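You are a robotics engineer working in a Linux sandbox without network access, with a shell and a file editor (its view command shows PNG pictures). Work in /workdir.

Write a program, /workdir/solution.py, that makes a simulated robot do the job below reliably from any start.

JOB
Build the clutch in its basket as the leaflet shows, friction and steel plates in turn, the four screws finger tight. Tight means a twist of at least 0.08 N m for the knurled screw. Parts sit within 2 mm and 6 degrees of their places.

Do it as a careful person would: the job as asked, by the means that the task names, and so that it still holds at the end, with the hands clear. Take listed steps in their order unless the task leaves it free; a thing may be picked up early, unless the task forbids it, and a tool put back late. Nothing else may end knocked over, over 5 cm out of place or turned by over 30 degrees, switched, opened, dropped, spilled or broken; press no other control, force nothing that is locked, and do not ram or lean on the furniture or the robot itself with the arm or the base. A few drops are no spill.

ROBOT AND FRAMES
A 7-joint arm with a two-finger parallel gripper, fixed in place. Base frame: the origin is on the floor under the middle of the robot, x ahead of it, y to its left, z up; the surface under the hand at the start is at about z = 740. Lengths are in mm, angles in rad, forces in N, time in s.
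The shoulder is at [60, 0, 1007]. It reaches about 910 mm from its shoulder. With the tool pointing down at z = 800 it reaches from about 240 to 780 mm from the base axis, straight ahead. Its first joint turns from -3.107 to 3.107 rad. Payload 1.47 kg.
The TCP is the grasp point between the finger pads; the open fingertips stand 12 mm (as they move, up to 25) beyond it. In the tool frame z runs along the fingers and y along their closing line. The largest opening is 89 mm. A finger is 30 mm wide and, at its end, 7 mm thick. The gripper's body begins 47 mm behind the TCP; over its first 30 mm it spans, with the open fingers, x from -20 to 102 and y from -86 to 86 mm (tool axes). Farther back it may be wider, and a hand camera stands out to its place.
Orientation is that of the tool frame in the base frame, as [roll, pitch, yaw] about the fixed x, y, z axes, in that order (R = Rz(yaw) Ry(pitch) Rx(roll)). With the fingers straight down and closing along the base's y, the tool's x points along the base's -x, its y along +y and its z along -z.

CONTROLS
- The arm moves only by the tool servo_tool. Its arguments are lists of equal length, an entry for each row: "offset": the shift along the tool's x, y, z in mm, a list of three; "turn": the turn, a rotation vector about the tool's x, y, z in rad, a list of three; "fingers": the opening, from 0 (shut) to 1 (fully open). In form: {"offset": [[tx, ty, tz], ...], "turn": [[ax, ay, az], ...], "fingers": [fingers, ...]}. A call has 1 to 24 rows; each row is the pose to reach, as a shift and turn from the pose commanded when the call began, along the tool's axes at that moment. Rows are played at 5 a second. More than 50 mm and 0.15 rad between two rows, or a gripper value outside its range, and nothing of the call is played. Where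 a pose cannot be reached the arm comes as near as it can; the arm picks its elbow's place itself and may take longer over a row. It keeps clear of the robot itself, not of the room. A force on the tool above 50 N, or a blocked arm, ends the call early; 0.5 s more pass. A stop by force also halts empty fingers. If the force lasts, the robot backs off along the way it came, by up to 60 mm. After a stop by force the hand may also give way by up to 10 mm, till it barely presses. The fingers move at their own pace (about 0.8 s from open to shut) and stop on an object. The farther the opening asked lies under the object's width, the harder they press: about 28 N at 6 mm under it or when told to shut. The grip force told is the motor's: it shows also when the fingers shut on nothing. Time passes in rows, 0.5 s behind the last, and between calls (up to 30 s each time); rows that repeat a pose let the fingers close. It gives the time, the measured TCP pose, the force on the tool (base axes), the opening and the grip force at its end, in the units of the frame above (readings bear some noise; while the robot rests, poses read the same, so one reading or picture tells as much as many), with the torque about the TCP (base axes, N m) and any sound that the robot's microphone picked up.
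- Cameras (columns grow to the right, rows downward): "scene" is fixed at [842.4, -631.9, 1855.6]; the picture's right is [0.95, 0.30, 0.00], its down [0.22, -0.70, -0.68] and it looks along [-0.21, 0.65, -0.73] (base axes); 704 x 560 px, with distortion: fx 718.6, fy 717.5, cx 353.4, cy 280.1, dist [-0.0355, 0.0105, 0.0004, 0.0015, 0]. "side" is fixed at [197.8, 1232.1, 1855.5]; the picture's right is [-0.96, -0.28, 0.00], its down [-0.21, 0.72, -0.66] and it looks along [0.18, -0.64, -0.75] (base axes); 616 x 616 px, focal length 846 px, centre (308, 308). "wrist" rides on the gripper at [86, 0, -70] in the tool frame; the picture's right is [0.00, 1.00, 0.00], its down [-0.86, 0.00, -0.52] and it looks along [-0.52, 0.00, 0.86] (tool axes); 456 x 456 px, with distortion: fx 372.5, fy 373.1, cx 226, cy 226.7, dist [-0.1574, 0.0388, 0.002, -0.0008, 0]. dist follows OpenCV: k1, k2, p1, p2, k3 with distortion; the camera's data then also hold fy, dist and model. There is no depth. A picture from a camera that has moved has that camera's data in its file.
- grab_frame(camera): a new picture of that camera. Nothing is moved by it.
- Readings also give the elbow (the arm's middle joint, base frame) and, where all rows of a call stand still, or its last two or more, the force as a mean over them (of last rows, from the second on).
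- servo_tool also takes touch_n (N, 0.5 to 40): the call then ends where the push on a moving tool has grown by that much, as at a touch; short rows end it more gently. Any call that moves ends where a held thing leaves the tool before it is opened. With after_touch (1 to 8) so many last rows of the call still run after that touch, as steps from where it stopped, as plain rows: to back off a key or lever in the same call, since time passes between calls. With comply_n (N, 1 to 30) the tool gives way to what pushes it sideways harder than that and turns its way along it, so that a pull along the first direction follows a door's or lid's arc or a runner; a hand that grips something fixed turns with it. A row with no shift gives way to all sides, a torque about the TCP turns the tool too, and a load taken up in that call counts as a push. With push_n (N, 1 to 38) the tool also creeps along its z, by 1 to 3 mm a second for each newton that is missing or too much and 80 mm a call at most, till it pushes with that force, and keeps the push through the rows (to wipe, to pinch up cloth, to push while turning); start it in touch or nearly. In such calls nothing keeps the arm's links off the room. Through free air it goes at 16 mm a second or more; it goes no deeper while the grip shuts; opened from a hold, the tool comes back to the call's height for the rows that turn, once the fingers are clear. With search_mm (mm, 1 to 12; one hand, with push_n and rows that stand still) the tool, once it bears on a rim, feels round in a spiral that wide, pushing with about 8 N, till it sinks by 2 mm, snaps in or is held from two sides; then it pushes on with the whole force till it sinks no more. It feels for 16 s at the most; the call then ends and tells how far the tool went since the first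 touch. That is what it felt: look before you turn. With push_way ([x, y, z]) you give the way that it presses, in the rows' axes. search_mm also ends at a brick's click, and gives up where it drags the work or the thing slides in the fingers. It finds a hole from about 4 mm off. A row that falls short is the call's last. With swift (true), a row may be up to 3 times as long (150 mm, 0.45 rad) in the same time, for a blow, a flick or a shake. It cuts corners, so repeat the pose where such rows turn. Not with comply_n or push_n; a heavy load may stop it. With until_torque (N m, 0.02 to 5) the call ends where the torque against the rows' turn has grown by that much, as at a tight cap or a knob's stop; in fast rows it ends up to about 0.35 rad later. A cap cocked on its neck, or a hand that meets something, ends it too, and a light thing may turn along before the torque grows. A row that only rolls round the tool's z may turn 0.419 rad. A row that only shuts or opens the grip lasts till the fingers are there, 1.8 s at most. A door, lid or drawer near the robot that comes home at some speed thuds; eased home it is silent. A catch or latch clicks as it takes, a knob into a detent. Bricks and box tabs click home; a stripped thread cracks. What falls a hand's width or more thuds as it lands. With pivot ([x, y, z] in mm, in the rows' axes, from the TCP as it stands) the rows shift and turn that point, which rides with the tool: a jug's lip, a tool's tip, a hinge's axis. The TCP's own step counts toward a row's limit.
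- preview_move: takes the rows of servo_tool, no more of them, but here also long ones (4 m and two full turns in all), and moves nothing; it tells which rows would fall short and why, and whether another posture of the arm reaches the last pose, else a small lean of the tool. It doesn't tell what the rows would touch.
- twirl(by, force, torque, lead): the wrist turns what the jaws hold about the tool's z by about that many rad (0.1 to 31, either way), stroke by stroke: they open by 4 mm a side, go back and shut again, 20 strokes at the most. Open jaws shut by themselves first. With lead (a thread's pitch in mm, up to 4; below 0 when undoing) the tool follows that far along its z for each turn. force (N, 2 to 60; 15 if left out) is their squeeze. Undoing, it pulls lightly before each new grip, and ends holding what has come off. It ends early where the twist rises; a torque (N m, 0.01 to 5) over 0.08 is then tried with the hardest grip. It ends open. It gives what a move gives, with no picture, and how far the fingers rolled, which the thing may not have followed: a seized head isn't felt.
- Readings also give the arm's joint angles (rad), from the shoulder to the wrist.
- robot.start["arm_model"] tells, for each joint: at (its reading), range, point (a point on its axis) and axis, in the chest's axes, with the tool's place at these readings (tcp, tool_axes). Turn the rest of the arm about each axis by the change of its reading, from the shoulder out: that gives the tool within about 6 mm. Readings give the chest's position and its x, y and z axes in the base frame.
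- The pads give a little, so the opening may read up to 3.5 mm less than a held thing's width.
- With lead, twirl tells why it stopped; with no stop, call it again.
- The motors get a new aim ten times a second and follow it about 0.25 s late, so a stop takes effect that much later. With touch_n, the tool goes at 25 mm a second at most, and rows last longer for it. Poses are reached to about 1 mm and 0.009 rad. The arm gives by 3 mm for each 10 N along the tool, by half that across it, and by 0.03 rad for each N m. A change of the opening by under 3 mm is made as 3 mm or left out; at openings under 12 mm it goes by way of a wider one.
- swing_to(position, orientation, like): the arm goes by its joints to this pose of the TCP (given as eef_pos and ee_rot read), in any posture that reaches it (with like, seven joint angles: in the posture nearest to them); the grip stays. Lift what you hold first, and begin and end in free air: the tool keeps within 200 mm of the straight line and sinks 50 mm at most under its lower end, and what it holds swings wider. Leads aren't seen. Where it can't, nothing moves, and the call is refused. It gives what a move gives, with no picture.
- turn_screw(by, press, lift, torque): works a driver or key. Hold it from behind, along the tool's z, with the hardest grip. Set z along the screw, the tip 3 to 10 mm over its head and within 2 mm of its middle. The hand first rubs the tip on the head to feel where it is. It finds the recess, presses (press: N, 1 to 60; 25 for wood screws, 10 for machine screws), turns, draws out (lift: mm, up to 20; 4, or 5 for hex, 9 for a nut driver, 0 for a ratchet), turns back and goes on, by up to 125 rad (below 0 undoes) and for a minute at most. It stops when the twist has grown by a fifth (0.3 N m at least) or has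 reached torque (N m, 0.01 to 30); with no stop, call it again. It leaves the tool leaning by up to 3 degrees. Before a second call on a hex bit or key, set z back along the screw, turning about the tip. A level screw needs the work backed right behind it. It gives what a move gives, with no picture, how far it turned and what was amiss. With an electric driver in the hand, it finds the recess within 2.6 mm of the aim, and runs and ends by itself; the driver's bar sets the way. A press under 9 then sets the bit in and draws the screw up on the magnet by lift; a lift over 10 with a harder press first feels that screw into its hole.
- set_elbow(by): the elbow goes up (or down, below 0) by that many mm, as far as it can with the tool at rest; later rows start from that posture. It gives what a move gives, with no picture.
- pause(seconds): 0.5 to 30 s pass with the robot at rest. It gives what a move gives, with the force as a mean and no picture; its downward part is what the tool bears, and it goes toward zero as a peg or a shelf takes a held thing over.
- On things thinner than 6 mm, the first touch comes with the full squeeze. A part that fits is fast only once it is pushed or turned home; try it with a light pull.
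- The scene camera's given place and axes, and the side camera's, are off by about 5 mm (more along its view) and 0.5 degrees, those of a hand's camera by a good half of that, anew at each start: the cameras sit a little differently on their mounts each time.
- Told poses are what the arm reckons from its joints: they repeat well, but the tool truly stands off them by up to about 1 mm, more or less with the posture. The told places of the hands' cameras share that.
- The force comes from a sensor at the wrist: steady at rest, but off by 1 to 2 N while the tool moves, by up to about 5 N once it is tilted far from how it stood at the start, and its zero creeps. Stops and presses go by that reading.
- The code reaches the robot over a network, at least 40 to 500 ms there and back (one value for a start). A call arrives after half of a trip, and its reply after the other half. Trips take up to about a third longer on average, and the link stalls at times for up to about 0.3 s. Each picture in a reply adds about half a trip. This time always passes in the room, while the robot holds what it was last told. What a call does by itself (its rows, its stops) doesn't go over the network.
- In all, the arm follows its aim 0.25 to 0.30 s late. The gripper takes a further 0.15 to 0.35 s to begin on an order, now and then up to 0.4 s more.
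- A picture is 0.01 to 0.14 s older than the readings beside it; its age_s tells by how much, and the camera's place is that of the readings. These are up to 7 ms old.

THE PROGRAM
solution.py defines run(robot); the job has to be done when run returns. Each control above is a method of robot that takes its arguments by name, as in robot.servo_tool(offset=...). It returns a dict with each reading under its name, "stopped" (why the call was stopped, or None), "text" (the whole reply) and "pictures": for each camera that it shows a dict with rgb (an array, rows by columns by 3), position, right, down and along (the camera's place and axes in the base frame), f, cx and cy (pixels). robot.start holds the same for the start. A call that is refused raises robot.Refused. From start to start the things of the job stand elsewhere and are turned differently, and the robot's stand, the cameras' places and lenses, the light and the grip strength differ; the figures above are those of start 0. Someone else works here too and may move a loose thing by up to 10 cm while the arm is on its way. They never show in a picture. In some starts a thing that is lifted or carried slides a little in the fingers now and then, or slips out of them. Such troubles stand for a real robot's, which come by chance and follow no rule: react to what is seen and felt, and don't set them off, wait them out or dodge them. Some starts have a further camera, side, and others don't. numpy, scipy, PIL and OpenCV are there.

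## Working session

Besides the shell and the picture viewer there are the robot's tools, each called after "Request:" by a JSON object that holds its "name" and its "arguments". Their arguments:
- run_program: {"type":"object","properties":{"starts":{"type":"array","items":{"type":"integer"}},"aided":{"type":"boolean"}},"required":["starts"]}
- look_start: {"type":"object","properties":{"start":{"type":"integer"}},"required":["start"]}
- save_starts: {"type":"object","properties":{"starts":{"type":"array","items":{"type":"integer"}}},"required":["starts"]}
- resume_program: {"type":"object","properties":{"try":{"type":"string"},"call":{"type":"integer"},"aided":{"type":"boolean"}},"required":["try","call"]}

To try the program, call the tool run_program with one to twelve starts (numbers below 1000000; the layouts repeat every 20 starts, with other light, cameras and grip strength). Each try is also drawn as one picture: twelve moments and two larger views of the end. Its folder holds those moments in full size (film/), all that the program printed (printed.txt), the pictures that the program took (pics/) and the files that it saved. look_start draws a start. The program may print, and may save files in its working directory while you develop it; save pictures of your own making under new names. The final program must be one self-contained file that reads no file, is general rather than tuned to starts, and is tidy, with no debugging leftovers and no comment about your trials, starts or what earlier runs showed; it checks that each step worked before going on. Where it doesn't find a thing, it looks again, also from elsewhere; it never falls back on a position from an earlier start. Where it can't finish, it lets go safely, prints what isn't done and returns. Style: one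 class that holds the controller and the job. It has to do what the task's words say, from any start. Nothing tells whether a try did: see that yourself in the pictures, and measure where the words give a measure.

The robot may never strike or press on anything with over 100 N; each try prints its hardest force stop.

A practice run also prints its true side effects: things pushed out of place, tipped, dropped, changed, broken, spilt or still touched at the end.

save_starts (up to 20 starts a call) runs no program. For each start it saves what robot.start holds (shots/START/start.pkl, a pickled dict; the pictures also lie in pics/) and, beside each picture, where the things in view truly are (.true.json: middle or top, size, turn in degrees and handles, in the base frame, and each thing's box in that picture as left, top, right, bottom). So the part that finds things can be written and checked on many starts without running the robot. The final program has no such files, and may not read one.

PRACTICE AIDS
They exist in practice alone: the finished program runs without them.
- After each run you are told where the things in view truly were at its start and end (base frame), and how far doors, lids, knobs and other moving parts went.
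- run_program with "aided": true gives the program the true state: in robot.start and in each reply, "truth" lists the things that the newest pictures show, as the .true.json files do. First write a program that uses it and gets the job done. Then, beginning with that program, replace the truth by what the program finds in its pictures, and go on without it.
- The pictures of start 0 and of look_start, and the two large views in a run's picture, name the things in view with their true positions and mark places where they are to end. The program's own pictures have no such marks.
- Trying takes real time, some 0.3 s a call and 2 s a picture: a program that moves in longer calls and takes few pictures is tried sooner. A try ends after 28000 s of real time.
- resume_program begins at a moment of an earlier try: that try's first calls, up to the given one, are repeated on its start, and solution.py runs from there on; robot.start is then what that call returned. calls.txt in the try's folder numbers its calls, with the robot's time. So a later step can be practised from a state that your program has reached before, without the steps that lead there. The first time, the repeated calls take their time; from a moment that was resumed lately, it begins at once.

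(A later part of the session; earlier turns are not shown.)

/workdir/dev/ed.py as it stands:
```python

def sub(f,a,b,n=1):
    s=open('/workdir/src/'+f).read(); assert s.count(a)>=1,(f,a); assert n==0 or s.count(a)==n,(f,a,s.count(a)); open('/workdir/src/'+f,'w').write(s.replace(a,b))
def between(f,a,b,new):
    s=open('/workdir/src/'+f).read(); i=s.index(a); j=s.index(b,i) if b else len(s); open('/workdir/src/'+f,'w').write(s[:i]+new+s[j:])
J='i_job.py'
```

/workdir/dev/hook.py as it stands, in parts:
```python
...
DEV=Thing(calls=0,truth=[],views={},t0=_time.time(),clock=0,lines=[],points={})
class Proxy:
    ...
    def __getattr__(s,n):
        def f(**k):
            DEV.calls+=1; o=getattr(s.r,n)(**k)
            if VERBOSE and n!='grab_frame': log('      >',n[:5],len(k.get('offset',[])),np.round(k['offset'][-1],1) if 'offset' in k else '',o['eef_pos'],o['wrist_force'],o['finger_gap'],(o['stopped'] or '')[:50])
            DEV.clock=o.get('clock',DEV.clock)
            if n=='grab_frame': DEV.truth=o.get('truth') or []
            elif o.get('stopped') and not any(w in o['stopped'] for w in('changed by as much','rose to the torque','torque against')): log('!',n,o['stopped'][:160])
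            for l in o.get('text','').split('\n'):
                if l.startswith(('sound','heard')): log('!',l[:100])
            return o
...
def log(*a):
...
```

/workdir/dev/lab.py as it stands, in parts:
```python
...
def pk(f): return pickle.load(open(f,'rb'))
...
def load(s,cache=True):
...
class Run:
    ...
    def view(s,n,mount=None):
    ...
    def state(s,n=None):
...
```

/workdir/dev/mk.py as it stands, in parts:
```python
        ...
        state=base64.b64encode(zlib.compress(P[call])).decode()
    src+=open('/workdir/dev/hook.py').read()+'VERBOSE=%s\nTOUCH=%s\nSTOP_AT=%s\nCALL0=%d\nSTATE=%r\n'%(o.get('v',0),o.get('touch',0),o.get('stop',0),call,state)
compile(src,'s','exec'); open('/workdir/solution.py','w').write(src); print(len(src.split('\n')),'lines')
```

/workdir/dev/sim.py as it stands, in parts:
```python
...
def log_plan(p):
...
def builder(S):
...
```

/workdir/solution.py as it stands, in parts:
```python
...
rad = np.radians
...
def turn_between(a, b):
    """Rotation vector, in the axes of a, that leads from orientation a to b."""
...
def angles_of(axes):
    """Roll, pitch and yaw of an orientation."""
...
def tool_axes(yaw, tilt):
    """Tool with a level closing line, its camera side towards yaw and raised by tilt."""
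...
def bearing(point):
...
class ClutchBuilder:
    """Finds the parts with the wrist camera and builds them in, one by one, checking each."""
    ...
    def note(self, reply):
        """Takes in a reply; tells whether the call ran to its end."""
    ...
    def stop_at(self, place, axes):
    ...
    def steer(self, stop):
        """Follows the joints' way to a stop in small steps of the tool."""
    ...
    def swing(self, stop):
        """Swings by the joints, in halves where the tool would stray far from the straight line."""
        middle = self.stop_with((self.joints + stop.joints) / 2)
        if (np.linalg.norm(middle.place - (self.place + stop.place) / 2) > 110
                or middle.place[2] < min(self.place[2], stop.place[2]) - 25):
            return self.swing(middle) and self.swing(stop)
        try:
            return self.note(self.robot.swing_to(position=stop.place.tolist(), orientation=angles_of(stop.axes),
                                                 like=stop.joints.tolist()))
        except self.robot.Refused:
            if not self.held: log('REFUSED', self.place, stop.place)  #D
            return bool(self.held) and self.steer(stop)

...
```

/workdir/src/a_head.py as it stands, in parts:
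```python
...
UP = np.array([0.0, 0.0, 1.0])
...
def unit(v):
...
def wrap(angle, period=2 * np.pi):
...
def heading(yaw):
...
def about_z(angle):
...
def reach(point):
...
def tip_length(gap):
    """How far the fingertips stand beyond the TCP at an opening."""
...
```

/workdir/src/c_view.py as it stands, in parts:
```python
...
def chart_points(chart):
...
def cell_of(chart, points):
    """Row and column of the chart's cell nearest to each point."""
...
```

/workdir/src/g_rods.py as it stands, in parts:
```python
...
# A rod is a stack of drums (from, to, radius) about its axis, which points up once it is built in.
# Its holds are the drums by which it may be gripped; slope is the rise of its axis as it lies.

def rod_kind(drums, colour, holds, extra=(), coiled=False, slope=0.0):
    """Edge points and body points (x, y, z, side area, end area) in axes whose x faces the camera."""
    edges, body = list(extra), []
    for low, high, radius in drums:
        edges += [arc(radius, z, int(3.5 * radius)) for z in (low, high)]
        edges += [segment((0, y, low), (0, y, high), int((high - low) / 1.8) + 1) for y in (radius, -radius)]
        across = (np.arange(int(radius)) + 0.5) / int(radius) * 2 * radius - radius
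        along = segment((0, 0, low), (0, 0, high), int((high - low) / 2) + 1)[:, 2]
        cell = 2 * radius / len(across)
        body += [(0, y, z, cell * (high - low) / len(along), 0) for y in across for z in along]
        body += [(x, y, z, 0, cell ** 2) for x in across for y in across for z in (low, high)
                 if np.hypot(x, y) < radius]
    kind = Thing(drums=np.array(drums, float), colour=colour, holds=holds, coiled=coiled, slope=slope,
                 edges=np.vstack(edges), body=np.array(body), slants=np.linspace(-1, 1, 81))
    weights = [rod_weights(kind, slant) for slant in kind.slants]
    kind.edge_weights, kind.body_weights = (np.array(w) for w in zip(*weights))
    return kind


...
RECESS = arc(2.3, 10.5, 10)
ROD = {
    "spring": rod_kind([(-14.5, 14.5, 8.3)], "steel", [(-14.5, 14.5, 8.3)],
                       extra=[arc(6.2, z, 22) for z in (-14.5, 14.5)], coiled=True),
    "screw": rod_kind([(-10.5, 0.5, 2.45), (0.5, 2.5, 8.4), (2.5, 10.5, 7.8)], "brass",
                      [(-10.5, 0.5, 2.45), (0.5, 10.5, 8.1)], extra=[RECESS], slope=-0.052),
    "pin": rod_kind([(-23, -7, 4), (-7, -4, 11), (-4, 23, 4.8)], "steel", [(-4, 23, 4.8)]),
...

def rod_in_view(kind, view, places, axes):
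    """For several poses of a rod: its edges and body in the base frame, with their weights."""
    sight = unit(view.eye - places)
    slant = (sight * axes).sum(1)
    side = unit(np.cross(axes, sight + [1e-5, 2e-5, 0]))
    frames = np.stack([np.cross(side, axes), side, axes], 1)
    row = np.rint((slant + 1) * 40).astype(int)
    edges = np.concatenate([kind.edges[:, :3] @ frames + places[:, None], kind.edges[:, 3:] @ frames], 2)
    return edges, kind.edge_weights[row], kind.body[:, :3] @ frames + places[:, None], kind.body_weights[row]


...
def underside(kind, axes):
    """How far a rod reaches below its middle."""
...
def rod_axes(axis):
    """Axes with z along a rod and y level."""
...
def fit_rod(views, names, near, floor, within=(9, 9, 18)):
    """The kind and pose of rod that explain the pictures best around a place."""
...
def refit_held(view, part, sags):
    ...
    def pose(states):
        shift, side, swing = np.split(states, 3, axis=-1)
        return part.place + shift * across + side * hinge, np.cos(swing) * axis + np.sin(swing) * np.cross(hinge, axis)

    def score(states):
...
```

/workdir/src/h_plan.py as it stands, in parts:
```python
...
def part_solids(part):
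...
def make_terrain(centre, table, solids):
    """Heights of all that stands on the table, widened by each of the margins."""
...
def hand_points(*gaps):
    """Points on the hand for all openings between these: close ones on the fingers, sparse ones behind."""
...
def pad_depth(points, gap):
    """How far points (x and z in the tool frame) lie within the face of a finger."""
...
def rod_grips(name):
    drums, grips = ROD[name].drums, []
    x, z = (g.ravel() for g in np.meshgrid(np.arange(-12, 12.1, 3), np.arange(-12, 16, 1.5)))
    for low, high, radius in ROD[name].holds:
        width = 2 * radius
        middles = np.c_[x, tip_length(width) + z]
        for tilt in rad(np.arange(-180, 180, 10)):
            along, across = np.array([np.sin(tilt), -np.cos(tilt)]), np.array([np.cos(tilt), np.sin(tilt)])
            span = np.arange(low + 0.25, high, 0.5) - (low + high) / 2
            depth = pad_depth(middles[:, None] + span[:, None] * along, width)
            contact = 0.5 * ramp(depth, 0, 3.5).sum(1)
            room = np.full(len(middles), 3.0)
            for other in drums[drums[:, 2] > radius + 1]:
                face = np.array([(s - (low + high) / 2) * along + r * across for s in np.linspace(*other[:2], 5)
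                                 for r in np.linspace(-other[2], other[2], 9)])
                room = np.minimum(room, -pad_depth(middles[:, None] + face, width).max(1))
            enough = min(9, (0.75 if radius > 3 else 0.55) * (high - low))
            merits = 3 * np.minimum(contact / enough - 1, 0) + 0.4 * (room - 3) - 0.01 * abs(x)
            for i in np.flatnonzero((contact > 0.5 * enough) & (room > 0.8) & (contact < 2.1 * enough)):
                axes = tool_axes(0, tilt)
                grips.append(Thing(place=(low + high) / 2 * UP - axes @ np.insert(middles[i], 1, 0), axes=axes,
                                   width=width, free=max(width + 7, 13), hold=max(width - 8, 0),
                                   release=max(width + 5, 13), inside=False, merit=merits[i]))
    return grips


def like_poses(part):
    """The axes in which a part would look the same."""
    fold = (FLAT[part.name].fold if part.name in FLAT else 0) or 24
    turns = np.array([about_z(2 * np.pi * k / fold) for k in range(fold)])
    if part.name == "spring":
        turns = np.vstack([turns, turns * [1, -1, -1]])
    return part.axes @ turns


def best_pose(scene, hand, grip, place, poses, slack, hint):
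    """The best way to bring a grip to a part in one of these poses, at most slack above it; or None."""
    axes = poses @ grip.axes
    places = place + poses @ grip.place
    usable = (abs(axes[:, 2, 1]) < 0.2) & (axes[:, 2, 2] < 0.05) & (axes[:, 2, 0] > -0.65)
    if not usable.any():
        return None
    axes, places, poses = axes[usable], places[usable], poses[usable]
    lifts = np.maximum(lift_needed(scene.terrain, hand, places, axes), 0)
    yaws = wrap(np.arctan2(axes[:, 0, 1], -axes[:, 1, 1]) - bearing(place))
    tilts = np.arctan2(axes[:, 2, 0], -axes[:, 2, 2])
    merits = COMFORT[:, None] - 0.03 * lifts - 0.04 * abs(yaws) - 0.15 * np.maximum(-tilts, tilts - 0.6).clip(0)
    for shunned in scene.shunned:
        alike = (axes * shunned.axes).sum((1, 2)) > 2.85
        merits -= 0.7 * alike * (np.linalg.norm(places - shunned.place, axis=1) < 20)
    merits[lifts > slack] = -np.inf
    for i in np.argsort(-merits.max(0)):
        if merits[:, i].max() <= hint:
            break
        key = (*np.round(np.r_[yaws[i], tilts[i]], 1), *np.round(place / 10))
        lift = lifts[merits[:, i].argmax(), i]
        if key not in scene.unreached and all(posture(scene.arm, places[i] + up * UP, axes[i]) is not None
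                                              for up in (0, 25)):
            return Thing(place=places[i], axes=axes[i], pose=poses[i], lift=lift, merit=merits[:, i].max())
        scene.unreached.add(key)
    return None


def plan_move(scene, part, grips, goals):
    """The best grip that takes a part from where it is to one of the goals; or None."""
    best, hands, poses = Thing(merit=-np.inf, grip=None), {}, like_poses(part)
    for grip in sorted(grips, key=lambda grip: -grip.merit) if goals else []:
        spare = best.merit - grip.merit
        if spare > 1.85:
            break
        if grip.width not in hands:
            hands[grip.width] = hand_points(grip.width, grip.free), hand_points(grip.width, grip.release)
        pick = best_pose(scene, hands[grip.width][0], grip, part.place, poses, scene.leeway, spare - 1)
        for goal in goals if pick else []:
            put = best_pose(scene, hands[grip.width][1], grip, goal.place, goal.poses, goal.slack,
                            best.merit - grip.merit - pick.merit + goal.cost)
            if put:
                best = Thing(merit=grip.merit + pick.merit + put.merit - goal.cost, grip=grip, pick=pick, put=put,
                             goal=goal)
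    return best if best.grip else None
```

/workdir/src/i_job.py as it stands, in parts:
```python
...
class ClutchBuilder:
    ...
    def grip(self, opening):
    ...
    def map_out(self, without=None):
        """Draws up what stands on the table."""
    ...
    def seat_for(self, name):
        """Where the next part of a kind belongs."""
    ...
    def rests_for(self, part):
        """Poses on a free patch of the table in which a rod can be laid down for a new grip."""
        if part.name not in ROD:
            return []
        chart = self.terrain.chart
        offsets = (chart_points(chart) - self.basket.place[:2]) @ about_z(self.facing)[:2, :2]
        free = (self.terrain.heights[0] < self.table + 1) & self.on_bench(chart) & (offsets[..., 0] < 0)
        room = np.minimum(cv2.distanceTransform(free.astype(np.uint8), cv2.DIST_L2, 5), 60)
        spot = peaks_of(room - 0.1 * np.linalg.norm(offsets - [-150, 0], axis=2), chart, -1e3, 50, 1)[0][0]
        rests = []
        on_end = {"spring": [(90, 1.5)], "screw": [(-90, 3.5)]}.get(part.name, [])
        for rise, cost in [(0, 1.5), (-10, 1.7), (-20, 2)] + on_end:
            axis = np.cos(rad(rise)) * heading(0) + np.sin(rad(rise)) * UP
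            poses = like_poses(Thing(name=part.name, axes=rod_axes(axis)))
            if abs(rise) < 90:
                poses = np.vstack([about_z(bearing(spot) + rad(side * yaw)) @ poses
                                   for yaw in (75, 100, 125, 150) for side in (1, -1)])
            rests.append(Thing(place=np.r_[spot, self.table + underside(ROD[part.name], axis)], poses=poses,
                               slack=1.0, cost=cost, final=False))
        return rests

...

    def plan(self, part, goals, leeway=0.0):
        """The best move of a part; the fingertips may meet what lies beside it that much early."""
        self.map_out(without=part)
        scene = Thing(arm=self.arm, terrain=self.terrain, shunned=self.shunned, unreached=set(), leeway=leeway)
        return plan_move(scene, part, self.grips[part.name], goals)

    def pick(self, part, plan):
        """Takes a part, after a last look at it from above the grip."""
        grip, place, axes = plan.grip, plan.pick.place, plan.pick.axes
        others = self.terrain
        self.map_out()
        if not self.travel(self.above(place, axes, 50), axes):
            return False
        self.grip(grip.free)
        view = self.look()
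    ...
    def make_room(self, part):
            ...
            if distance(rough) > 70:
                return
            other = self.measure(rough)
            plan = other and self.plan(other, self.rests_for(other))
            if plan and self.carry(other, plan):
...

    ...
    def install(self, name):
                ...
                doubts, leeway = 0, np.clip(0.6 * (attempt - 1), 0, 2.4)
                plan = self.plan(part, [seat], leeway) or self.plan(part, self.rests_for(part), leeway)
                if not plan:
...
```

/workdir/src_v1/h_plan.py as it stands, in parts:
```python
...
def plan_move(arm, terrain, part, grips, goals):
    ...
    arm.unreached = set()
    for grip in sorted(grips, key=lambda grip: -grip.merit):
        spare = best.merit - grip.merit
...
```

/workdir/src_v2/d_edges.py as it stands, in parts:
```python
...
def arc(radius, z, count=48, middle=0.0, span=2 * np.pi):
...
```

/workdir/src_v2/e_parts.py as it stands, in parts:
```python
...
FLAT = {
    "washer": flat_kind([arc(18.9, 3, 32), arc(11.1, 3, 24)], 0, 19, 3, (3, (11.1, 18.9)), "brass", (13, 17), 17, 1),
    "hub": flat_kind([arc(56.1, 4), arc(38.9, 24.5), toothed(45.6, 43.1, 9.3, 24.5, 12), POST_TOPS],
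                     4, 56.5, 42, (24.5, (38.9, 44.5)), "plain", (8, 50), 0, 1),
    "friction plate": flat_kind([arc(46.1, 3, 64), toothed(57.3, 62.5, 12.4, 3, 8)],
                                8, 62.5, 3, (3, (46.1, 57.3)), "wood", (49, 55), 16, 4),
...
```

```bash
cd /workdir; cp -r src src_v3; cat > /tmp/e.py <<'E'
exec(open('dev/ed.py').read())
sub('g_rods.py','''# Its holds are the drums by which it may be gripped; slope is the rise of its axis as it lies.

def rod_kind(drums, colour, holds, extra=(), coiled=False, slope=0.0):''','''# Its holds are the drums by which it may be gripped; slope is the rise of its axis as it lies.
# Its faces are pairs of ends that may be pinched, with the least and most room from axis to finger.

def rod_kind(drums, colour, holds, faces, extra=(), coiled=False, slope=0.0):''')
sub('g_rods.py','colour=colour, holds=holds, coiled=coiled, slope=slope,\n                 edges=','colour=colour, holds=holds, faces=faces, coiled=coiled,\n                 slope=slope, edges=')
between('g_rods.py','ROD = {','def rod_in_view','''ROD = {
    "spring": rod_kind([(-14.5, 14.5, 8.3)], "steel", [(-14.5, 14.5, 8.3)], [(-14.5, 14.5, -3, 4)],
                       extra=[arc(6.2, z, 22) for z in (-14.5, 14.5)], coiled=True),
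    "screw": rod_kind([(-10.5, 0.5, 2.45), (0.5, 2.5, 8.4), (2.5, 10.5, 7.8)], "brass",
                      [(-10.5, 0.5, 2.45), (0.5, 10.5, 8.1)], [(0.5, 10.5, 3.2, 4.8)], extra=[RECESS], slope=-0.052),
    "pin": rod_kind([(-23, -7, 4), (-7, -4, 11), (-4, 23, 4.8)], "steel", [(-4, 23, 4.8)], [(-7, -4, 5.8, 7.8)]),
}


''')
sub('h_plan.py','''def like_poses(part):''','''def face_grips(name):
    """Grips that close along a rod's axis, for one that lies where the fingers cannot get beside it."""
    grips = []
    for low, high, least, most in ROD[name].faces:
        width = high - low
        for x, z in np.ndindex(13, 16):
            middle = np.array([3.0 * x - 18, tip_length(width) + z - 7.6])
            room = -pad_depth(middle, width)
            for side in (1, -1) if least <= room <= most else ():
                axes = np.array([[0.0, 0.0, side], [1.0, 0.0, 0.0], [0.0, side, 0.0]])
                grips.append(Thing(place=(low + high) / 2 * UP - axes @ np.insert(middle, 1, 0), axes=axes,
                                   width=width, free=width + 10, hold=max(width - 8, 0), release=max(width + 6, 13),
                                   inside=False, merit=-1 - (room - least) / (most - least) - 0.03 * abs(middle[0])))
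    return grips


def like_poses(part):''')
E
python3 /tmp/e.py
cat > dev/mc.py <<'E'
exec(open('/workdir/dev/sim.py').read())
def pickable(b,part,grips,leeway=0):
    scene=Thing(arm=b.arm,terrain=b.terrain,shunned=[],unreached=set(),leeway=leeway); poses=like_poses(part)
    for g in sorted(grips,key=lambda g:-g.merit):
        k=(g.width,g.free)
        if k not in HANDS: HANDS[k]=hand_points(*k)
        p=best_pose(scene,HANDS[k],g,part.place,poses,leeway,-9)
        if p: return g.merit
    return None
HANDS={}
def samples(b,name,n,rng,near=25):
    T=b.terrain; H=T.heights[0]; free=(H<b.table+1); D=cv2.distanceTransform(free.astype(np.uint8),cv2.DIST_L2,5)
    P=chart_points(T.chart); loc=(P-b.basket.place[:2])@about_z(b.facing)[:2,:2]
    area=free&(D>8)&(abs(loc[...,1])<260)&(loc[...,0]>-260)&(loc[...,0]<130)
    ok=area&(D<near); idx=np.argwhere(ok); out=[]
    while len(out)<n:
        r,c=idx[rng.integers(len(idx))]; K=ROD[name]
        u=rng.random()
        slope={'screw':-.052,'spring':0,'pin':-.22}[name]
        axis=unit(heading(rng.random()*6.28)+slope*UP) if u<.6 or name=='pin' else UP*(-1 if name=='screw' else 1)
        p=Thing(name=name,place=np.r_[P[r,c],b.table+underside(K,axis)],axes=rod_axes(axis))
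        pts=np.vstack(part_solids(p))
        if (H[cell_of(T.chart,pts)]>pts[:,2]+1).any(): continue
        p.loc=loc[r,c]; out.append(p)
    return out,ok.sum()/area.sum()
E
cat > /tmp/a.py <<'E'
exec(open('/workdir/dev/mc.py').read())
print({n:(len(rod_grips(n)),len(face_grips(n))) for n in ROD}, np.linalg.det(face_grips('screw')[0].axes), np.linalg.det(face_grips('screw')[1].axes))
data=pk('/tmp/screws.pkl')
for name,c in (('032_start33',1367),('032_start34',1154)):
    R=Run(name); d=[d for d in data if d[0]==name and d[1]>=c][0]
    b=builder(R.state(d[1])); vs=[R.view(n) for n in d[2]]; r=fit_rod(vs,['screw'],d[3],b.table)
    b.loose=[p for p in b.loose if np.linalg.norm(p.place-r.place)>15]; b.map_out()
    b.grips=dict(b.grips,screw=face_grips('screw'))
    for lw in (0,1,2): t=time.time(); log_plan(b.plan(r,b.rests_for(r),lw)); print(time.time()-t)
rng=np.random.default_rng(int(sys.argv[1]))
for name in ('screw','spring'):
  res=[]
  for s in range(29,35):
    R=Run('032_start%d'%s); c=min(c for c in R.points if len(R.state(c).built)>=(16 if name=='screw' else 12)); b=builder(R.state(c)); b.loose=[]; b.map_out(); F=face_grips(name)
    S,share=samples(b,name,25,rng)
    for p in S:
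        a=pickable(b,p,b.grips[name],1.2); f=pickable(b,p,F,1.2) if a is None else 0
        res.append((a is not None,f is not None))
        if f is None: print('  ',name,s,p.loc.round(),p.axes[:,2].round(1),round(reach(p.place)),np.degrees(wrap(np.arctan2(p.axes[1,2],p.axes[0,2])-b.facing)).round())
  print(name,np.mean(res,0),'near share',share)
E
time python3 /tmp/a.py 0
```

```text
{'spring': (2354, 222), 'screw': (2770, 60), 'pin': (999, 56)} 1.0 1.0
   plan REST grip -1.30 w10.0 [-6.   5.5 28.2] | pick yaw -79 tilt 15 lift 0.0 m 0.84 | put yaw 9 tilt 15 lift 0.0 m 0.99
0.772005558013916
   plan REST grip -1.30 w10.0 [-6.   5.5 28.2] | pick yaw -79 tilt 15 lift 0.0 m 0.84 | put yaw 9 tilt 15 lift 0.0 m 0.99
0.6480340957641602
   plan REST grip -1.21 w10.0 [ 3.  -5.5 28.2] | pick yaw 100 tilt 0 lift 1.1 m 0.80 | put yaw -9 tilt 30 lift 0.0 m 0.99
0.637563943862915
   NO PLAN
0.2550058364868164
   NO PLAN
0.2558786869049072
   NO PLAN
0.24631595611572266
   screw 34 [-10. -98.] [ 1.   0.2 -0.1] 649 -36.0
   screw 34 [94. 19.] [ 1.   0.1 -0.1] 700 -41.0
screw [0.93 0.99] near share 0.4326045447869238
   spring 30 [101.  37.] [-0.3  1.   0. ] 630 61.0
spring [0.9  0.99] near share 0.4326045447869238
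real	1m18.218s
user	1m17.899s
sys	0m0.496s
```

```bash
cd /workdir; cat > /tmp/e.py <<'E'
exec(open('dev/ed.py').read())
sub('h_plan.py','np.meshgrid(np.arange(-12, 12.1, 3), np.arange(-12, 16, 1.5))','np.meshgrid(np.arange(-15, 15.1, 3), np.arange(-12, 16, 1.5))')
sub('h_plan.py','(contact > 0.5 * enough)','(contact > 0.4 * enough)')
sub('h_plan.py','''def like_poses(part):''','''def awkward_ways(part, grips):
    """Further ways to take a rod: by its ends, or askew so that the closing fingers turn it."""
    yield part, face_grips(part.name)
    drums, (low, high, radius) = ROD[part.name].drums, ROD[part.name].holds[-1]
    middle = (low + high) / 2
    for turn in (0.3, -0.3, 0.6, -0.6):
        axes = about_z(turn) @ part.axes
        span = 2 * max(abs((drums[:, :2] - middle) * np.sin(turn)).max(1) + drums[:, 2] * np.cos(turn))
        yield (Thing(name=part.name, place=part.place + middle * (part.axes - axes)[:, 2], axes=axes),
               [Thing(**{**vars(grip), "free": span + 6}) for grip in grips if grip.width == 2 * radius])


def like_poses(part):''')
between(J,'    def plan(self, part, goals','    def pick(self','''    def plan(self, part, seat=None, leeway=0.0):
        """The best move of a part to its seat, or else to a rest; the fingertips may touch leeway mm early."""
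        self.map_out(without=part)
        scene = Thing(arm=self.arm, terrain=self.terrain, shunned=self.shunned, unreached=set(), leeway=leeway)
        grips = self.grips[part.name]
        plan = seat and plan_move(scene, part, grips, [seat])
        if plan or part.name not in ROD:
            return plan
        rests = self.rests_for(part)
        plans = (plan_move(scene, *way, rests) for way in [(part, grips), *awkward_ways(part, grips)])
        return next(filter(None, plans), None)

''')
sub(J,'''        if part.name not in ROD:
            return []
        chart = self.terrain.chart''','''        chart = self.terrain.chart''')
sub(J,'self.plan(other, self.rests_for(other))','self.plan(other)')
sub(J,'self.plan(part, [seat], leeway) or self.plan(part, self.rests_for(part), leeway)','self.plan(part, seat, leeway)')
sub('h_plan.py','key=lambda grip: -grip.merit) if goals else []:','key=lambda grip: -grip.merit):')
sub('g_rods.py','''        return part.place + shift * across + side * hinge, np.cos(swing) * axis + np.sin(swing) * np.cross(hinge, axis)
''','''        return part.place + shift * across + side * hinge, unit(axis + np.tan(swing) * np.cross(hinge, axis))
''')
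E
python3 /tmp/e.py
cat > /tmp/a.py <<'E'
exec(open('/workdir/dev/mc.py').read())
data=pk('/tmp/screws.pkl')
for name,c in (('032_start33',1367),('032_start34',1154)):
    R=Run(name); d=[d for d in data if d[0]==name and d[1]>=c][0]
    b=builder(R.state(d[1])); vs=[R.view(n) for n in d[2]]; r=fit_rod(vs,['screw'],d[3],b.table)
    b.loose=[p for p in b.loose if np.linalg.norm(p.place-r.place)>15]; b.map_out()
    for lw in (0,2): t=time.time(); p=b.plan(r,b.seat_for('screw'),lw); log_plan(p); print(p and p.grip.free,time.time()-t)
rng=np.random.default_rng(int(sys.argv[1]))
for name in ('screw','spring','pin'):
  res=[]
  for s in range(29,35):
    R=Run('032_start%d'%s); c=min(c for c in R.points if len(R.state(c).built)>=dict(screw=16,spring=12,pin=9)[name]); b=builder(R.state(c)); b.loose=[p for p in b.loose if p.name in FLAT]; b.map_out()
    S,share=samples(b,name,50,rng)
    for p in S:
        k=next((i for i,w in enumerate([(p,b.grips[name]),*awkward_ways(p,b.grips[name])]) if pickable(b,*w,1.2) is not None),6)
        res.append(k)
        if k==6: print('  ',name,s,p.loc.round(),p.axes[:,2].round(1),round(reach(p.place)),np.degrees(wrap(np.arctan2(p.axes[1,2],p.axes[0,2])-b.facing)).round())
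  print(name,np.bincount(res),'near share',share)
E
time python3 /tmp/a.py 1; grep -n REFUSED runs/032*/log.txt | cut -c1-130 | head -40
```

```text
   plan REST grip -1.30 w10.0 [-6.   5.5 28.2] | pick yaw -79 tilt 15 lift 0.0 m 0.84 | put yaw 9 tilt 15 lift 0.0 m 0.99
20.0 2.0018646717071533
   plan REST grip -1.21 w10.0 [ 3.  -5.5 28.2] | pick yaw 100 tilt 0 lift 1.1 m 0.80 | put yaw -9 tilt 30 lift 0.0 m 0.99
20.0 2.218949794769287
   plan REST grip -1.89 w16.2 [-20.2   0.   17.1] | pick yaw 31 tilt -1 lift 0.0 m 0.87 | put yaw 73 tilt 20 lift 0.0 m 0.95
23.2 1.5417006015777588
   plan REST grip -1.89 w16.2 [-20.2   0.   17.1] | pick yaw 31 tilt -1 lift 0.0 m 0.87 | put yaw 73 tilt 20 lift 0.0 m 0.95
23.2 1.7332243919372559
   screw 30 [ 16. -89.] [-0.4  0.9 -0.1] 565 68.0
screw [266  32   0   0   1   0   1] near share 0.4326045447869238
   spring 30 [95.  6.] [ 0.2 -1.   0. ] 625 -126.0
   spring 30 [101.  35.] [-0.7  0.8  0. ] 630 86.0
   spring 34 [ 14. -95.] [0.2 1.  0. ] 669 35.0
spring [276  20   0   0   0   1   3] near share 0.4326045447869238
   pin 29 [-91.  86.] [ 0.6  0.8 -0.2] 437 8.0
   pin 29 [-93. -68.] [-0.4  0.9 -0.2] 456 70.0
   pin 29 [-150.  -80.] [ 0.1 -1.  -0.2] 406 -127.0
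   pin 29 [-126.  -90.] [-0.4 -0.9 -0.2] 432 -158.0
   pin 29 [-151.  168.] [ 0.7  0.7 -0.2] 389 -1.0
   pin 29 [90. 39.] [-0.9  0.4 -0.2] 618 108.0
   pin 29 [100.  -5.] [-0.  -1.  -0.2] 631 -136.0
   pin 29 [-127.  164.] [ 0.8  0.6 -0.2] 411 -8.0
   pin 29 [-132.  167.] [-0.5 -0.8 -0.2] 407 -168.0
   pin 30 [80. 81.] [ 1.  -0.2 -0.2] 608 -57.0
   pin 30 [ 40. -89.] [-0.8 -0.6 -0.2] 588 175.0
   pin 30 [-16. 177.] [ 0.6 -0.8 -0.2] 524 -100.0
   pin 30 [ 93. 106.] [-0.5  0.8 -0.2] 622 78.0
   pin 30 [-29. 176.] [ 0.9  0.3 -0.2] 510 -30.0
   pin 30 [-47. -90.] [-0.8 -0.5 -0.2] 505 166.0
   pin 30 [-252. -136.] [ 0.9 -0.4 -0.2] 343 -71.0
   pin 30 [-158.  -88.] [ 0.7  0.7 -0.2] 400 2.0
   pin 30 [ 11. 168.] [ 0.9  0.4 -0.2] 548 -21.0
   pin 30 [-238. -173.] [ 0.7  0.7 -0.2] 376 2.0
   pin 30 [98. 64.] [ 0.6 -0.8 -0.2] 626 -96.0
   pin 30 [-92. -72.] [ 1.   0.1 -0.2] 458 -38.0
   pin 30 [-70. -88.] [-0.5 -0.8 -0.2] 483 -167.0
   pin 30 [  89. -147.] [-1.  -0.1 -0.2] 653 144.0
   pin 30 [ 44. -91.] [ 0.4  0.9 -0.2] 593 20.0
   pin 31 [ 124. -135.] [ 0.2 -0.9 -0.2] 767 -121.0
   pin 31 [ 104. -248.] [-0.9  0.3 -0.2] 779 120.0
   pin 31 [83. 97.] [-0.3 -0.9 -0.2] 715 -150.0
   pin 31 [  56. -109.] [-0.3 -0.9 -0.2] 696 -152.0
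   pin 31 [-145.  165.] [ 0.8  0.6 -0.2] 504 -9.0
   pin 31 [81. 89.] [-0.4 -0.9 -0.2] 712 -156.0
   pin 31 [-217.   87.] [-0.9 -0.5 -0.2] 416 163.0
   pin 31 [-220. -194.] [ 0.3  0.9 -0.2] 460 29.0
   pin 31 [-95.  86.] [ 0.8  0.6 -0.2] 537 -6.0
   pin 31 [-33. -91.] [-0.8 -0.6 -0.2] 604 174.0
   pin 31 [ 66. 223.] [ 0.3 -0.9 -0.2] 723 -115.0
   pin 31 [ 88. 136.] [-1.   0.2 -0.2] 725 123.0
   pin 31 [-179.   93.] [-0.5 -0.8 -0.2] 455 -167.0
   pin 31 [ -92. -113.] [ 0.8  0.5 -0.2] 552 -13.0
   pin 31 [  3. -88.] [ 0.6  0.7 -0.2] 639 4.0
   pin 31 [-104.  167.] [-0.3 -0.9 -0.2] 544 -155.0
   pin 31 [  90. -197.] [-0.4 -0.9 -0.2] 749 -160.0
   pin 32 [104. -79.] [ 0.9 -0.3 -0.2] 697 -66.0
   pin 32 [-113.  -74.] [ 0.8  0.6 -0.2] 486 -5.0
   pin 32 [-95.  22.] [-0.5  0.8 -0.2] 485 79.0
   pin 32 [-179.  -83.] [ 0.6  0.8 -0.2] 426 8.0
   pin 32 [-191.  -76.] [ 0.9  0.3 -0.2] 412 -24.0
   pin 32 [99. 29.] [-0.9 -0.3 -0.2] 678 153.0
   pin 32 [   7. -156.] [ 0.4  0.9 -0.2] 626 19.0
   pin 32 [-95. -10.] [-0.3  0.9 -0.2] 489 63.0
   pin 32 [-27.  90.] [ 0.4  0.9 -0.2] 552 19.0
   pin 32 [ 94. -41.] [ 0.3 -0.9 -0.2] 680 -115.0
   pin 33 [-141.  170.] [ 0.3 -0.9 -0.2] 430 -163.0
   pin 33 [68. 95.] [-0.8  0.5 -0.2] 646 56.0
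   pin 33 [-66.  88.] [ 0.3  0.9 -0.2] 516 -18.0
   pin 33 [-18. -89.] [ 0.3  0.9 -0.2] 623 -16.0
   pin 33 [95. -3.] [-1.  -0.  -0.2] 695 91.0
   pin 33 [ 100. -252.] [ 1.  -0.  -0.2] 808 -92.0
   pin 33 [ -58. -166.] [ 0.4  0.9 -0.2] 629 -23.0
   pin 33 [-223.   92.] [-0.1  1.  -0.2] 363 4.0
   pin 33 [  58. -165.] [-0.1 -1.  -0.2] 726 176.0
   pin 33 [  98. -185.] [ 0.9 -0.3 -0.2] 771 -107.0
   pin 33 [ 94. -23.] [-0.9  0.2 -0.2] 700 76.0
   pin 33 [  88. -130.] [ 0.4 -0.9 -0.2] 736 -158.0
   pin 33 [-29. -90.] [ 0.4 -0.9 -0.2] 614 -157.0
   pin 33 [ 92. -14.] [-1.  -0.2 -0.2] 696 100.0
   pin 33 [ 97. -21.] [-0.9  0.3 -0.2] 703 70.0
   pin 33 [ 89. -53.] [ 0.9 -0.3 -0.2] 706 -107.0
   pin 33 [-99.  86.] [-0.3  0.9 -0.2] 484 20.0
   pin 33 [-251.  146.] [ 1.   0.1 -0.2] 323 -86.0
   pin 33 [  91. -200.] [ 1.  -0.1 -0.2] 773 -98.0
   pin 33 [-252. -115.] [-0.9  0.4 -0.2] 448 64.0
   pin 33 [  49. -162.] [-0.5  0.9 -0.2] 717 28.0
   pin 34 [94. 90.] [-0.3 -0.9 -0.2] 684 -154.0
   pin 34 [-219. -173.] [ 0.4  0.9 -0.2] 530 24.0
   pin 34 [-235.  -81.] [ 0.9  0.4 -0.2] 454 -18.0
   pin 34 [ 105. -237.] [-0.   1.  -0.2] 820 47.0
   pin 34 [ 107. -211.] [-0.9 -0.4 -0.2] 808 160.0
   pin 34 [ 103. -187.] [-0.8 -0.5 -0.2] 792 167.0
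   pin 34 [-119.  -91.] [-0.2 -0.9 -0.2] 552 -149.0
   pin 34 [-51. -88.] [-0.8 -0.5 -0.2] 609 169.0
   pin 34 [-10. 173.] [ 1.   0.2 -0.2] 569 -34.0
   pin 34 [  22. -100.] [ 0.7  0.6 -0.2] 678 -4.0
   pin 34 [  9. 170.] [-0.1 -1.  -0.2] 589 -142.0
   pin 34 [-25. 162.] [ 0.8  0.5 -0.2] 556 -11.0
   pin 34 [-188.  -89.] [ 0.7  0.7 -0.2] 496 -2.0
   pin 34 [-90.  51.] [ 0.7 -0.7 -0.2] 515 -89.0
   pin 34 [-93. -12.] [ 0.9 -0.4 -0.2] 536 -68.0
   pin 34 [-96.   5.] [-0.3  0.9 -0.2] 526 60.0
   pin 34 [ 89. -75.] [-0.2 -1.  -0.2] 728 -146.0
pin [206   0   1   2   1   1  89] near share 0.4326045447869238
runs/032_start29/log.txt:42: 227 REFUSED [ 78.  498.1 878.4] [-16.21 501.47 832.81]
runs/032_start29/log.txt:69: 305 REFUSED [173.4 387.6 878.7] [105.58 322.99 832.7 ]
runs/032_start29/log.txt:333:1378 REFUSED [538.6 361.  919.8] [ 394.68  275.59 1061.98]
runs/032_start29/log.txt:340:1400 REFUSED [539.9 358.7 920.3] [ 394.68  275.59 1061.98]
runs/032_start29/log.txt:347:1423 REFUSED [538.  362.4 920. ] [ 394.68  275.59 1061.98]
runs/032_start30/log.txt:45: 287 REFUSED [ 70.8 479.7 878.9] [-23.66 481.63 833.31]
runs/032_start30/log.txt:325:1379 REFUSED [512.9 376.5 926.5] [ 417.05  253.59 1064.47]
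runs/032_start32/log.txt:42: 239 REFUSED [ 97.4 540.1 878.6] [  2.92 546.53 833.54]
runs/032_start33/log.txt:3:  31 REFUSED [260.8 569.8 873.8] [-99.3  382.21 995.82]
runs/032_start33/log.txt:18: 166 REFUSED [138.2 302.  886.1] [ 58.84 280.21 846.51]
runs/032_start33/log.txt:21: 180 REFUSED [152.1 415.2 860.3] [-140.66  289.7   902.25]
runs/032_start33/log.txt:22: 181 REFUSED [152.1 415.2 860.3] [-175.8   215.34  812.51]
runs/032_start33/log.txt:23: 182 REFUSED [152.1 415.2 860.3] [-114.77  291.83  848.98]
runs/032_start33/log.txt:25: 193 REFUSED [118.7 432.1 955.2] [-174.74  305.11  995.82]
runs/032_start33/log.txt:26: 224 REFUSED [  5.6 475.3 996.6] [-174.83  475.11  995.82]
runs/032_start33/log.txt:30: 241 REFUSED [ 52.1 527.8 966. ] [-103.55  249.92  882.98]
runs/032_start33/log.txt:31: 242 REFUSED [ 52.1 527.8 966. ] [-80.66 262.2  886.25]
runs/032_start33/log.txt:60: 327 REFUSED [198.5 516.7 890.3] [-136.82  396.71  878.04]
runs/032_start33/log.txt:61: 328 REFUSED [198.5 516.7 890.3] [-221.02  354.93  832.64]
runs/032_start33/log.txt:63: 329 REFUSED [198.5 516.7 890.3] [-106.34  408.57  965.82]
runs/032_start33/log.txt:64: 336 REFUSED [-167.3  408.6  966. ] [-136.76  289.41  965.82]
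runs/032_start33/log.txt:67: 337 REFUSED [-167.3  408.6  966. ] [-136.66  397.03  878.98]
runs/032_start33/log.txt:70: 341 REFUSED [-58.1 345.1 834. ] [-136.59  397.09  819.7 ]
runs/032_start33/log.txt:98: 430 REFUSED [-124.5  552.1  877.8] [-143.13  459.98  832.58]
runs/032_start33/log.txt:151: 576 REFUSED [275.9 489.1 890.9] [-136.58  397.09  878.6 ]
runs/032_start33/log.txt:152: 577 REFUSED [275.9 489.1 890.9] [-142.58  303.29  833.19]
runs/032_start33/log.txt:154: 579 REFUSED [-44.4 461.3 903.7] [-106.11  408.96  965.82]
runs/032_start33/log.txt:155: 586 REFUSED [-167.3  409.   966.1] [-136.52  289.79  965.82]
runs/032_start33/log.txt:158: 587 REFUSED [-167.3  409.   966.1] [-136.66  397.06  878.9 ]
runs/032_start33/log.txt:161: 591 REFUSED [-58.7 345.2 833.3] [-136.6   396.96  819.41]
runs/032_start33/log.txt:163: 592 REFUSED [-58.7 345.2 833.3] [-136.59  396.96  878.31]
runs/032_start33/log.txt:166: 596 REFUSED [-58.7 345.3 833.3] [-136.61  397.04  819.45]
runs/032_start33/log.txt:168: 597 REFUSED [-58.7 345.3 833.3] [-136.59  397.04  878.35]
runs/032_start33/log.txt:171: 601 REFUSED [-58.7 345.3 833.3] [-136.67  397.04  819.3 ]
runs/032_start33/log.txt:173: 602 REFUSED [-58.7 345.3 833.3] [-136.66  397.04  878.2 ]
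runs/032_start33/log.txt:176: 606 REFUSED [-58.7 345.3 833.3] [-136.64  397.05  819.38]
runs/032_start33/log.txt:178: 607 REFUSED [-58.7 345.3 833.3] [-136.63  397.05  878.28]
runs/032_start33/log.txt:244: 815 REFUSED [182.5 305.5 855.3] [ 84.62 306.96 819.12]
runs/032_start33/log.txt:348:1327 REFUSED [-48.5 270.1 865.4] [-119.79  203.69  829.03]
runs/032_start33/log.txt:349:1328 REFUSED [-48.5 270.1 865.4] [-74.07 272.06 868.76]
real	4m59.259s
user	4m58.079s
sys	0m1.146s
```

```bash
cd /workdir; python3 - <<'E'
import json,glob,collections
for name in ('push pin','thrust bearing','thrust washer','clutch hub','pressure plate'):
    o=[]
    for s in range(20):
        for f in sorted(glob.glob('/workdir/shots/%d/pics/*.true.json'%s)):
            T=json.load(open(f)); T=T if isinstance(T,list) else T.get('things',T)
            t=[t for t in T if t['name']==name]
            if t: o.append((s,int(t[0]['centre'][2]),t[0]['tilt'])); break
    print(name,o)
E
sed -n '325,343p;590,594p' runs/032_start33/calls.txt | cut -c1-420; sed -n 56,80p runs/032_start33/log.txt
```

```text
push pin [(0, 763, 0), (1, 763, 0), (2, 763, 0), (3, 763, 0), (4, 763, 0), (5, 763, 0), (6, 763, 0), (7, 763, 0), (8, 763, 0), (9, 763, 0), (10, 763, 0), (11, 763, 0), (12, 763, 0), (13, 763, 0), (14, 763, 0), (15, 763, 0), (16, 763, 0), (17, 763, 0), (18, 763, 0), (19, 763, 0)]
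thrust bearing [(0, 769, 0), (1, 769, 0), (2, 769, 0), (3, 769, 0), (4, 769, 0), (5, 769, 0), (6, 769, 0), (7, 769, 0), (8, 769, 0), (9, 769, 0), (10, 769, 0), (11, 769, 0), (12, 769, 0), (13, 769, 0), (14, 769, 0), (15, 769, 0), (16, 769, 0), (17, 769, 0), (18, 769, 0), (19, 769, 0)]
thrust washer [(0, 758, 0), (1, 758, 0), (2, 758, 0), (3, 758, 0), (4, 758, 0), (5, 758, 0), (6, 758, 0), (7, 758, 0), (8, 758, 0), (9, 758, 0), (10, 758, 0), (11, 758, 0), (12, 758, 0), (13, 758, 0), (14, 758, 0), (15, 758, 0), (16, 758, 0), (17, 758, 0), (18, 758, 0), (19, 758, 0)]
clutch hub [(0, 761, 0), (1, 761, 0), (2, 761, 0), (3, 761, 0), (4, 761, 0), (5, 761, 0), (6, 761, 0), (7, 761, 0), (8, 761, 0), (9, 761, 0), (10, 761, 0), (11, 761, 0), (12, 761, 0), (13, 761, 0), (14, 761, 0), (15, 761, 0), (16, 761, 0), (17, 761, 0), (18, 761, 0), (19, 761, 0)]
pressure plate [(0, 761, 0), (1, 761, 0), (2, 761, 0), (3, 761, 0), (4, 761, 0), (5, 761, 0), (6, 761, 0), (7, 761, 0), (8, 761, 0), (9, 761, 0), (10, 761, 0), (11, 761, 0), (12, 761, 0), (13, 761, 0), (14, 761, 0), (15, 761, 0), (16, 761, 0), (17, 761, 0), (18, 761, 0), (19, 761, 0)]
325 495.1 s pause
326 495.2 s grab_frame
327 498.7 s swing_to
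328 499.8 s pause
329 499.9 s grab_frame
330 502.5 s swing_to
331 503.6 s pause
332 503.6 s grab_frame
333 506.1 s swing_to
334 507.6 s servo_tool
335 508.6 s pause
336 508.7 s grab_frame
337 509.8 s servo_tool
338 510.9 s servo_tool
339 511.9 s servo_tool
340 514.3 s servo_tool
341 515.3 s servo_tool
342 516.3 s servo_tool
343 517.4 s servo_tool
590 859.0 s servo_tool
591 860.3 s servo_tool
592 861.3 s servo_tool
593 864.6 s swing_to
594 865.7 s swing_to
 326    reg [-0.55 -0.37 -0.  ] -0.07 0.77
 326    inspect [0.25 0.36 0.08] 0.71 0.93
 326    seat hub [260.8 570.1 809.3] [-0.  0.  1.] 0.71 | true-est [-0.8 -0.1 -0.3] tilt 0
 326 == friction plate 2 clock 481 real 466
 327 REFUSED [198.5 516.7 890.3] [-136.82  396.71  878.04]
 328 REFUSED [198.5 516.7 890.3] [-221.02  354.93  832.64]
 328 look about [-136.82  396.71  755.04]
 329 REFUSED [198.5 516.7 890.3] [-106.34  408.57  965.82]
 336 REFUSED [-167.3  408.6  966. ] [-136.76  289.41  965.82]
 336   flat [('frict', 0.67), ('frict', 0.64), ('frict', 0.62), ('steel', 0.69), ('steel', 0.69), ('steel', 0.64), ('beari', 0.96), ('press', 0.9), ('frict', 0.75)] 
  lumps [('s', -113, 293, 763, 0.4)]
 337 REFUSED [-167.3  408.6  966. ] [-136.66  397.03  878.98]
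 340 fit friction plate [-136.6  397.1  757.1] [-0. -0.  1.] 0.85 | true-est [-0.4 -0.1 -0.1] tilt 0
 340    plan final grip 0.00 w73.2 [ 0.   0.  14.1] | pick yaw 54 tilt 0 lift 0.0 m 0.96 | put yaw -7 tilt 0 lift 26.8 m 0.19
 341 REFUSED [-58.1 345.1 834. ] [-136.59  397.09  819.7 ]
 341 == friction plate 2 clock 495 real 478
 347 fit friction plate [  8.8 385.5 756.5] [-0.  0.  1.] 0.83 | true-est [-0.8  0.5  0.5] tilt 0
 347    plan final grip 0.00 w73.2 [ 0.   0.  14.1] | pick yaw 77 tilt 0 lift 0.0 m 0.95 | put yaw -7 tilt 0 lift 26.8 m 0.19
 351    last look [-0.09  0.08  0.02] 0.82
 361    picked 1.3 77.2 73.2 [0.1, -0.7, -0.4] 0.1 
 367    hold [ 0.13 -0.18 -2.56] [ 0.1  1.6 -0.1] 0.64 77.2
 367    held friction plate [261.  569.9 849.3] [-0.01 -0.03  1.  ] 0.64 | true-est [-1.   0.1  0.7] tilt 0
 367    reg [-0.33  0.05  0.01] -0.07 0.36
 375    put 0.2 [-0.2  -0.14  0.19] [-0.2, -0.5, -0.3] 
 384    reg [-0.02 -0.12  0.  ] 0.02 0.71
```

```bash
cd /workdir; cat > /tmp/e.py <<'E'
exec(open('dev/ed.py').read())
sub('h_plan.py','(abs(axes[:, 2, 1]) < 0.2)','(abs(axes[:, 2, 1]) < 0.25)')
sub(J,'''        except self.robot.Refused:
            if not self.held: log('REFUSED', self.place, stop.place)  #D
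''','''        except self.robot.Refused:
            log('REFUSED', self.place, stop.place, self.joints, stop.joints, DEV.why)  #D
''')
s=open('dev/hook.py').read()
s=s.replace('''            DEV.calls+=1; o=getattr(s.r,n)(**k)
''','''            try: o=getattr(s.r,n)(**k)
            except s.r.Refused as e: DEV.why=str(e)[:300]; raise
            DEV.calls+=1
''')
open('dev/hook.py','w').write(s)
E
python3 /tmp/e.py; python3 dev/mk.py; cat >> solution.py <<'E'
def run(robot):
    r=Proxy(robot); b=ClutchBuilder(r); b.terrain=make_terrain([260,570,740],825,[]); b.table=740
    def go(p,yaw,tilt):
        p=np.array(p,float); a=tool_axes(bearing(p)+rad(yaw),rad(tilt)); s=b.stop_at(p,a)
        if s is None: return print('no posture',p)
        for like in (True,False):
            try:
                o=r.swing_to(position=p.tolist(),orientation=angles_of(a),**({'like':s.joints.tolist()} if like else {})); b.note(o); print('ok',like,p,yaw,tilt,s.joints,b.joints); return
            except r.Refused as e: print('REF',like,p,yaw,tilt,s.joints,str(e)[:400])
        off=b.axes.T@(p-b.place); o=r.preview_move(offset=[off.tolist()],turn=[turn_between(b.axes,a).tolist()],fingers=[1]); print('   preview',o['text'][:400])
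        print('   steer',b.steer(s),b.place-p,b.joints-s.joints,b.reply['stopped'])
    go([8,385,900],0,0)
    for yaw in (-90,0,54,90,150): go([-136,397,900],yaw,0)
    go([-106,408,966],60,31); go([-136,289,966],60,31);go([-174,475,996],-25,31); go([-174,305,996],-37,31)
    go([394,275,1062],0,31);go([394,275,1062],180-10,31)
E
```

```text
1938 lines
```

Request:
{"name": "run_program", "arguments": {"starts": [33], "aided": true}}

```text
start 33: the program ran to its end; ended at 33 s after 22 calls; force stops 0; side effects: none; picture: runs/033_start33/film.png
truly, at the start (base frame, mm): thrust washer middle [132.0, 579.0, 758.0], turned 0.0 degrees; clutch hub middle [274.0, 407.0, 761.0], turned -24.0 degrees; friction plate middle [-137.0, 397.0, 757.0], turned 18.0 degrees; steel plate middle [510.0, 424.0, 757.0], turned 4.0 degrees; friction plate middle [8.0, 386.0, 757.0], turned 22.0 degrees; steel plate middle [656.0, 433.0, 757.0], turned 11.0 degrees; friction plate middle [-125.0, 553.0, 757.0], turned 26.0 degrees; steel plate middle [646.0, 588.0, 757.0], turned 18.0 degrees; friction plate middle [21.0, 541.0, 757.0], turned 30.0 degrees; push pin middle [455.0, 310.0, 763.0], turned -32.0 degrees; thrust bearing middle [388.0, 610.0, 769.0], turned 0.0 degrees; pressure plate middle [500.0, 579.0, 761.0], turned 9.0 degrees; clutch spring middle [351.0, 524.0, 757.0], turned -165.0 degrees; clutch spring middle [169.0, 685.0, 755.0], turned -31.0 degrees; clutch spring middle [165.0, 324.0, 755.0], turned -15.0 degrees; clutch spring middle [295.0, 300.0, 755.0], turned 120.0 degrees
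truly, at the end (base frame, mm): thrust washer middle [132.0, 579.0, 758.0], turned 0.0 degrees; clutch hub middle [274.0, 407.0, 761.0], turned -24.0 degrees; friction plate middle [-137.0, 397.0, 757.0], turned 18.0 degrees; steel plate middle [510.0, 424.0, 757.0], turned 4.0 degrees; friction plate middle [8.0, 386.0, 757.0], turned 22.0 degrees; steel plate middle [656.0, 433.0, 757.0], turned 11.0 degrees; friction plate middle [-125.0, 553.0, 757.0], turned 26.0 degrees; steel plate middle [646.0, 588.0, 757.0], turned 18.0 degrees; friction plate middle [21.0, 541.0, 757.0], turned 30.0 degrees; push pin middle [455.0, 310.0, 763.0], turned -32.0 degrees; thrust bearing middle [388.0, 610.0, 769.0], turned 0.0 degrees; pressure plate middle [500.0, 579.0, 761.0], turned 9.0 degrees; clutch spring middle [351.0, 524.0, 757.0], turned -165.0 degrees; clutch spring middle [169.0, 685.0, 755.0], turned -31.0 degrees; clutch spring middle [165.0, 324.0, 755.0], turned -15.0 degrees; clutch spring middle [295.0, 300.0, 755.0], turned 120.0 degrees
ok True [  8. 385. 900.] 0 0 [ 1.7  -0.18  0.    2.44 -0.    0.88 -0.  ] [ 1.63 -0.18  0.07  2.44  0.02  0.88 -0.01]
REF True [-136.  397.  900.] -90 0 [ 2.03 -0.01  0.    2.25 -0.    0.9   1.57] it found no way there; nothing moved
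ok False [-136.  397.  900.] -90 0 [ 2.03 -0.01  0.    2.25 -0.    0.9   1.57] [ 0.79  1.62  1.97  2.13 -1.4   1.94  2.48]
REF True [-136.  397.  900.] 0 0 [ 2.03 -0.01  0.    2.25 -0.    0.9  -0.  ] it found no way there; nothing moved
ok False [-136.  397.  900.] 0 0 [ 2.03 -0.01  0.    2.25 -0.    0.9  -0.  ] [ 0.57  0.82  1.68  2.18 -0.87  1.24  0.65]
REF True [-136.  397.  900.] 54 0 [ 2.03 -0.01  0.    2.25 -0.    0.9  -0.94] it found no way there; nothing moved
ok False [-136.  397.  900.] 54 0 [ 2.03 -0.01  0.    2.25 -0.    0.9  -0.94] [ 0.6   0.97  1.72  2.17 -0.99  1.35 -0.23]
REF True [-136.  397.  900.] 90 0 [ 2.03 -0.01  0.    2.25 -0.    0.9  -1.57] it found no way there; nothing moved
ok False [-136.  397.  900.] 90 0 [ 2.03 -0.01  0.    2.25 -0.    0.9  -1.57] [ 0.55  0.71  1.66  2.2  -0.79  1.16 -0.98]
REF True [-136.  397.  900.] 150 0 [ 2.03 -0.01  0.    2.25 -0.    0.9  -2.62] it found no way there; nothing moved
ok False [-136.  397.  900.] 150 0 [ 2.03 -0.01  0.    2.25 -0.    0.9  -2.62] [ 0.59  0.92  1.71  2.17 -0.95  1.31 -1.93]
ok True [-106.  408.  966.] 60 31 [ 1.74 -0.2   0.    2.36  0.66  0.92 -1.65] [ 1.7  -0.2   0.05  2.35  0.67  0.93 -1.66]
ok True [-136.  289.  966.] 60 31 [ 1.88 -0.53  0.    2.62  0.63  1.01 -1.67] [ 1.85 -0.53  0.03  2.62  0.65  1.01 -1.68]
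REF True [-174.  475.  996.] -25 31 [ 2.09 -0.1   0.    2.25 -0.48  0.56  0.85] it found no way there; nothing moved
ok False [-174.  475.  996.] -25 31 [ 2.09 -0.1   0.    2.25 -0.48  0.56  0.85] [ 2.95 -0.15 -0.83  2.23 -0.65  0.62  0.96]
REF True [-174.  305.  996.] -37 31 [ 2.39 -0.58  0.    2.63 -0.56  0.78  1.15] it found no way there; nothing moved
REF False [-174.  305.  996.] -37 31 [ 2.39 -0.58  0.    2.63 -0.56  0.78  1.15] it found no way there; nothing moved
   preview would fall short: row 1 (row 1: the arm would meet the robot's body; short by 106.0 mm and 0.0 rad; another posture of the arm reaches the last pose)
   steer True [-15.7  94.   -0.6] [ 0.56  0.21 -0.7  -0.25 -0.17 -0.04 -0.03] None
ok True [ 394.  275. 1062.] 0 31 [ 0.69 -0.55  0.    2.48  0.    0.66 -0.  ] [ 0.68 -0.55  0.01  2.48  0.01  0.67 -0.01]
no posture [ 394.  275. 1062.]
```

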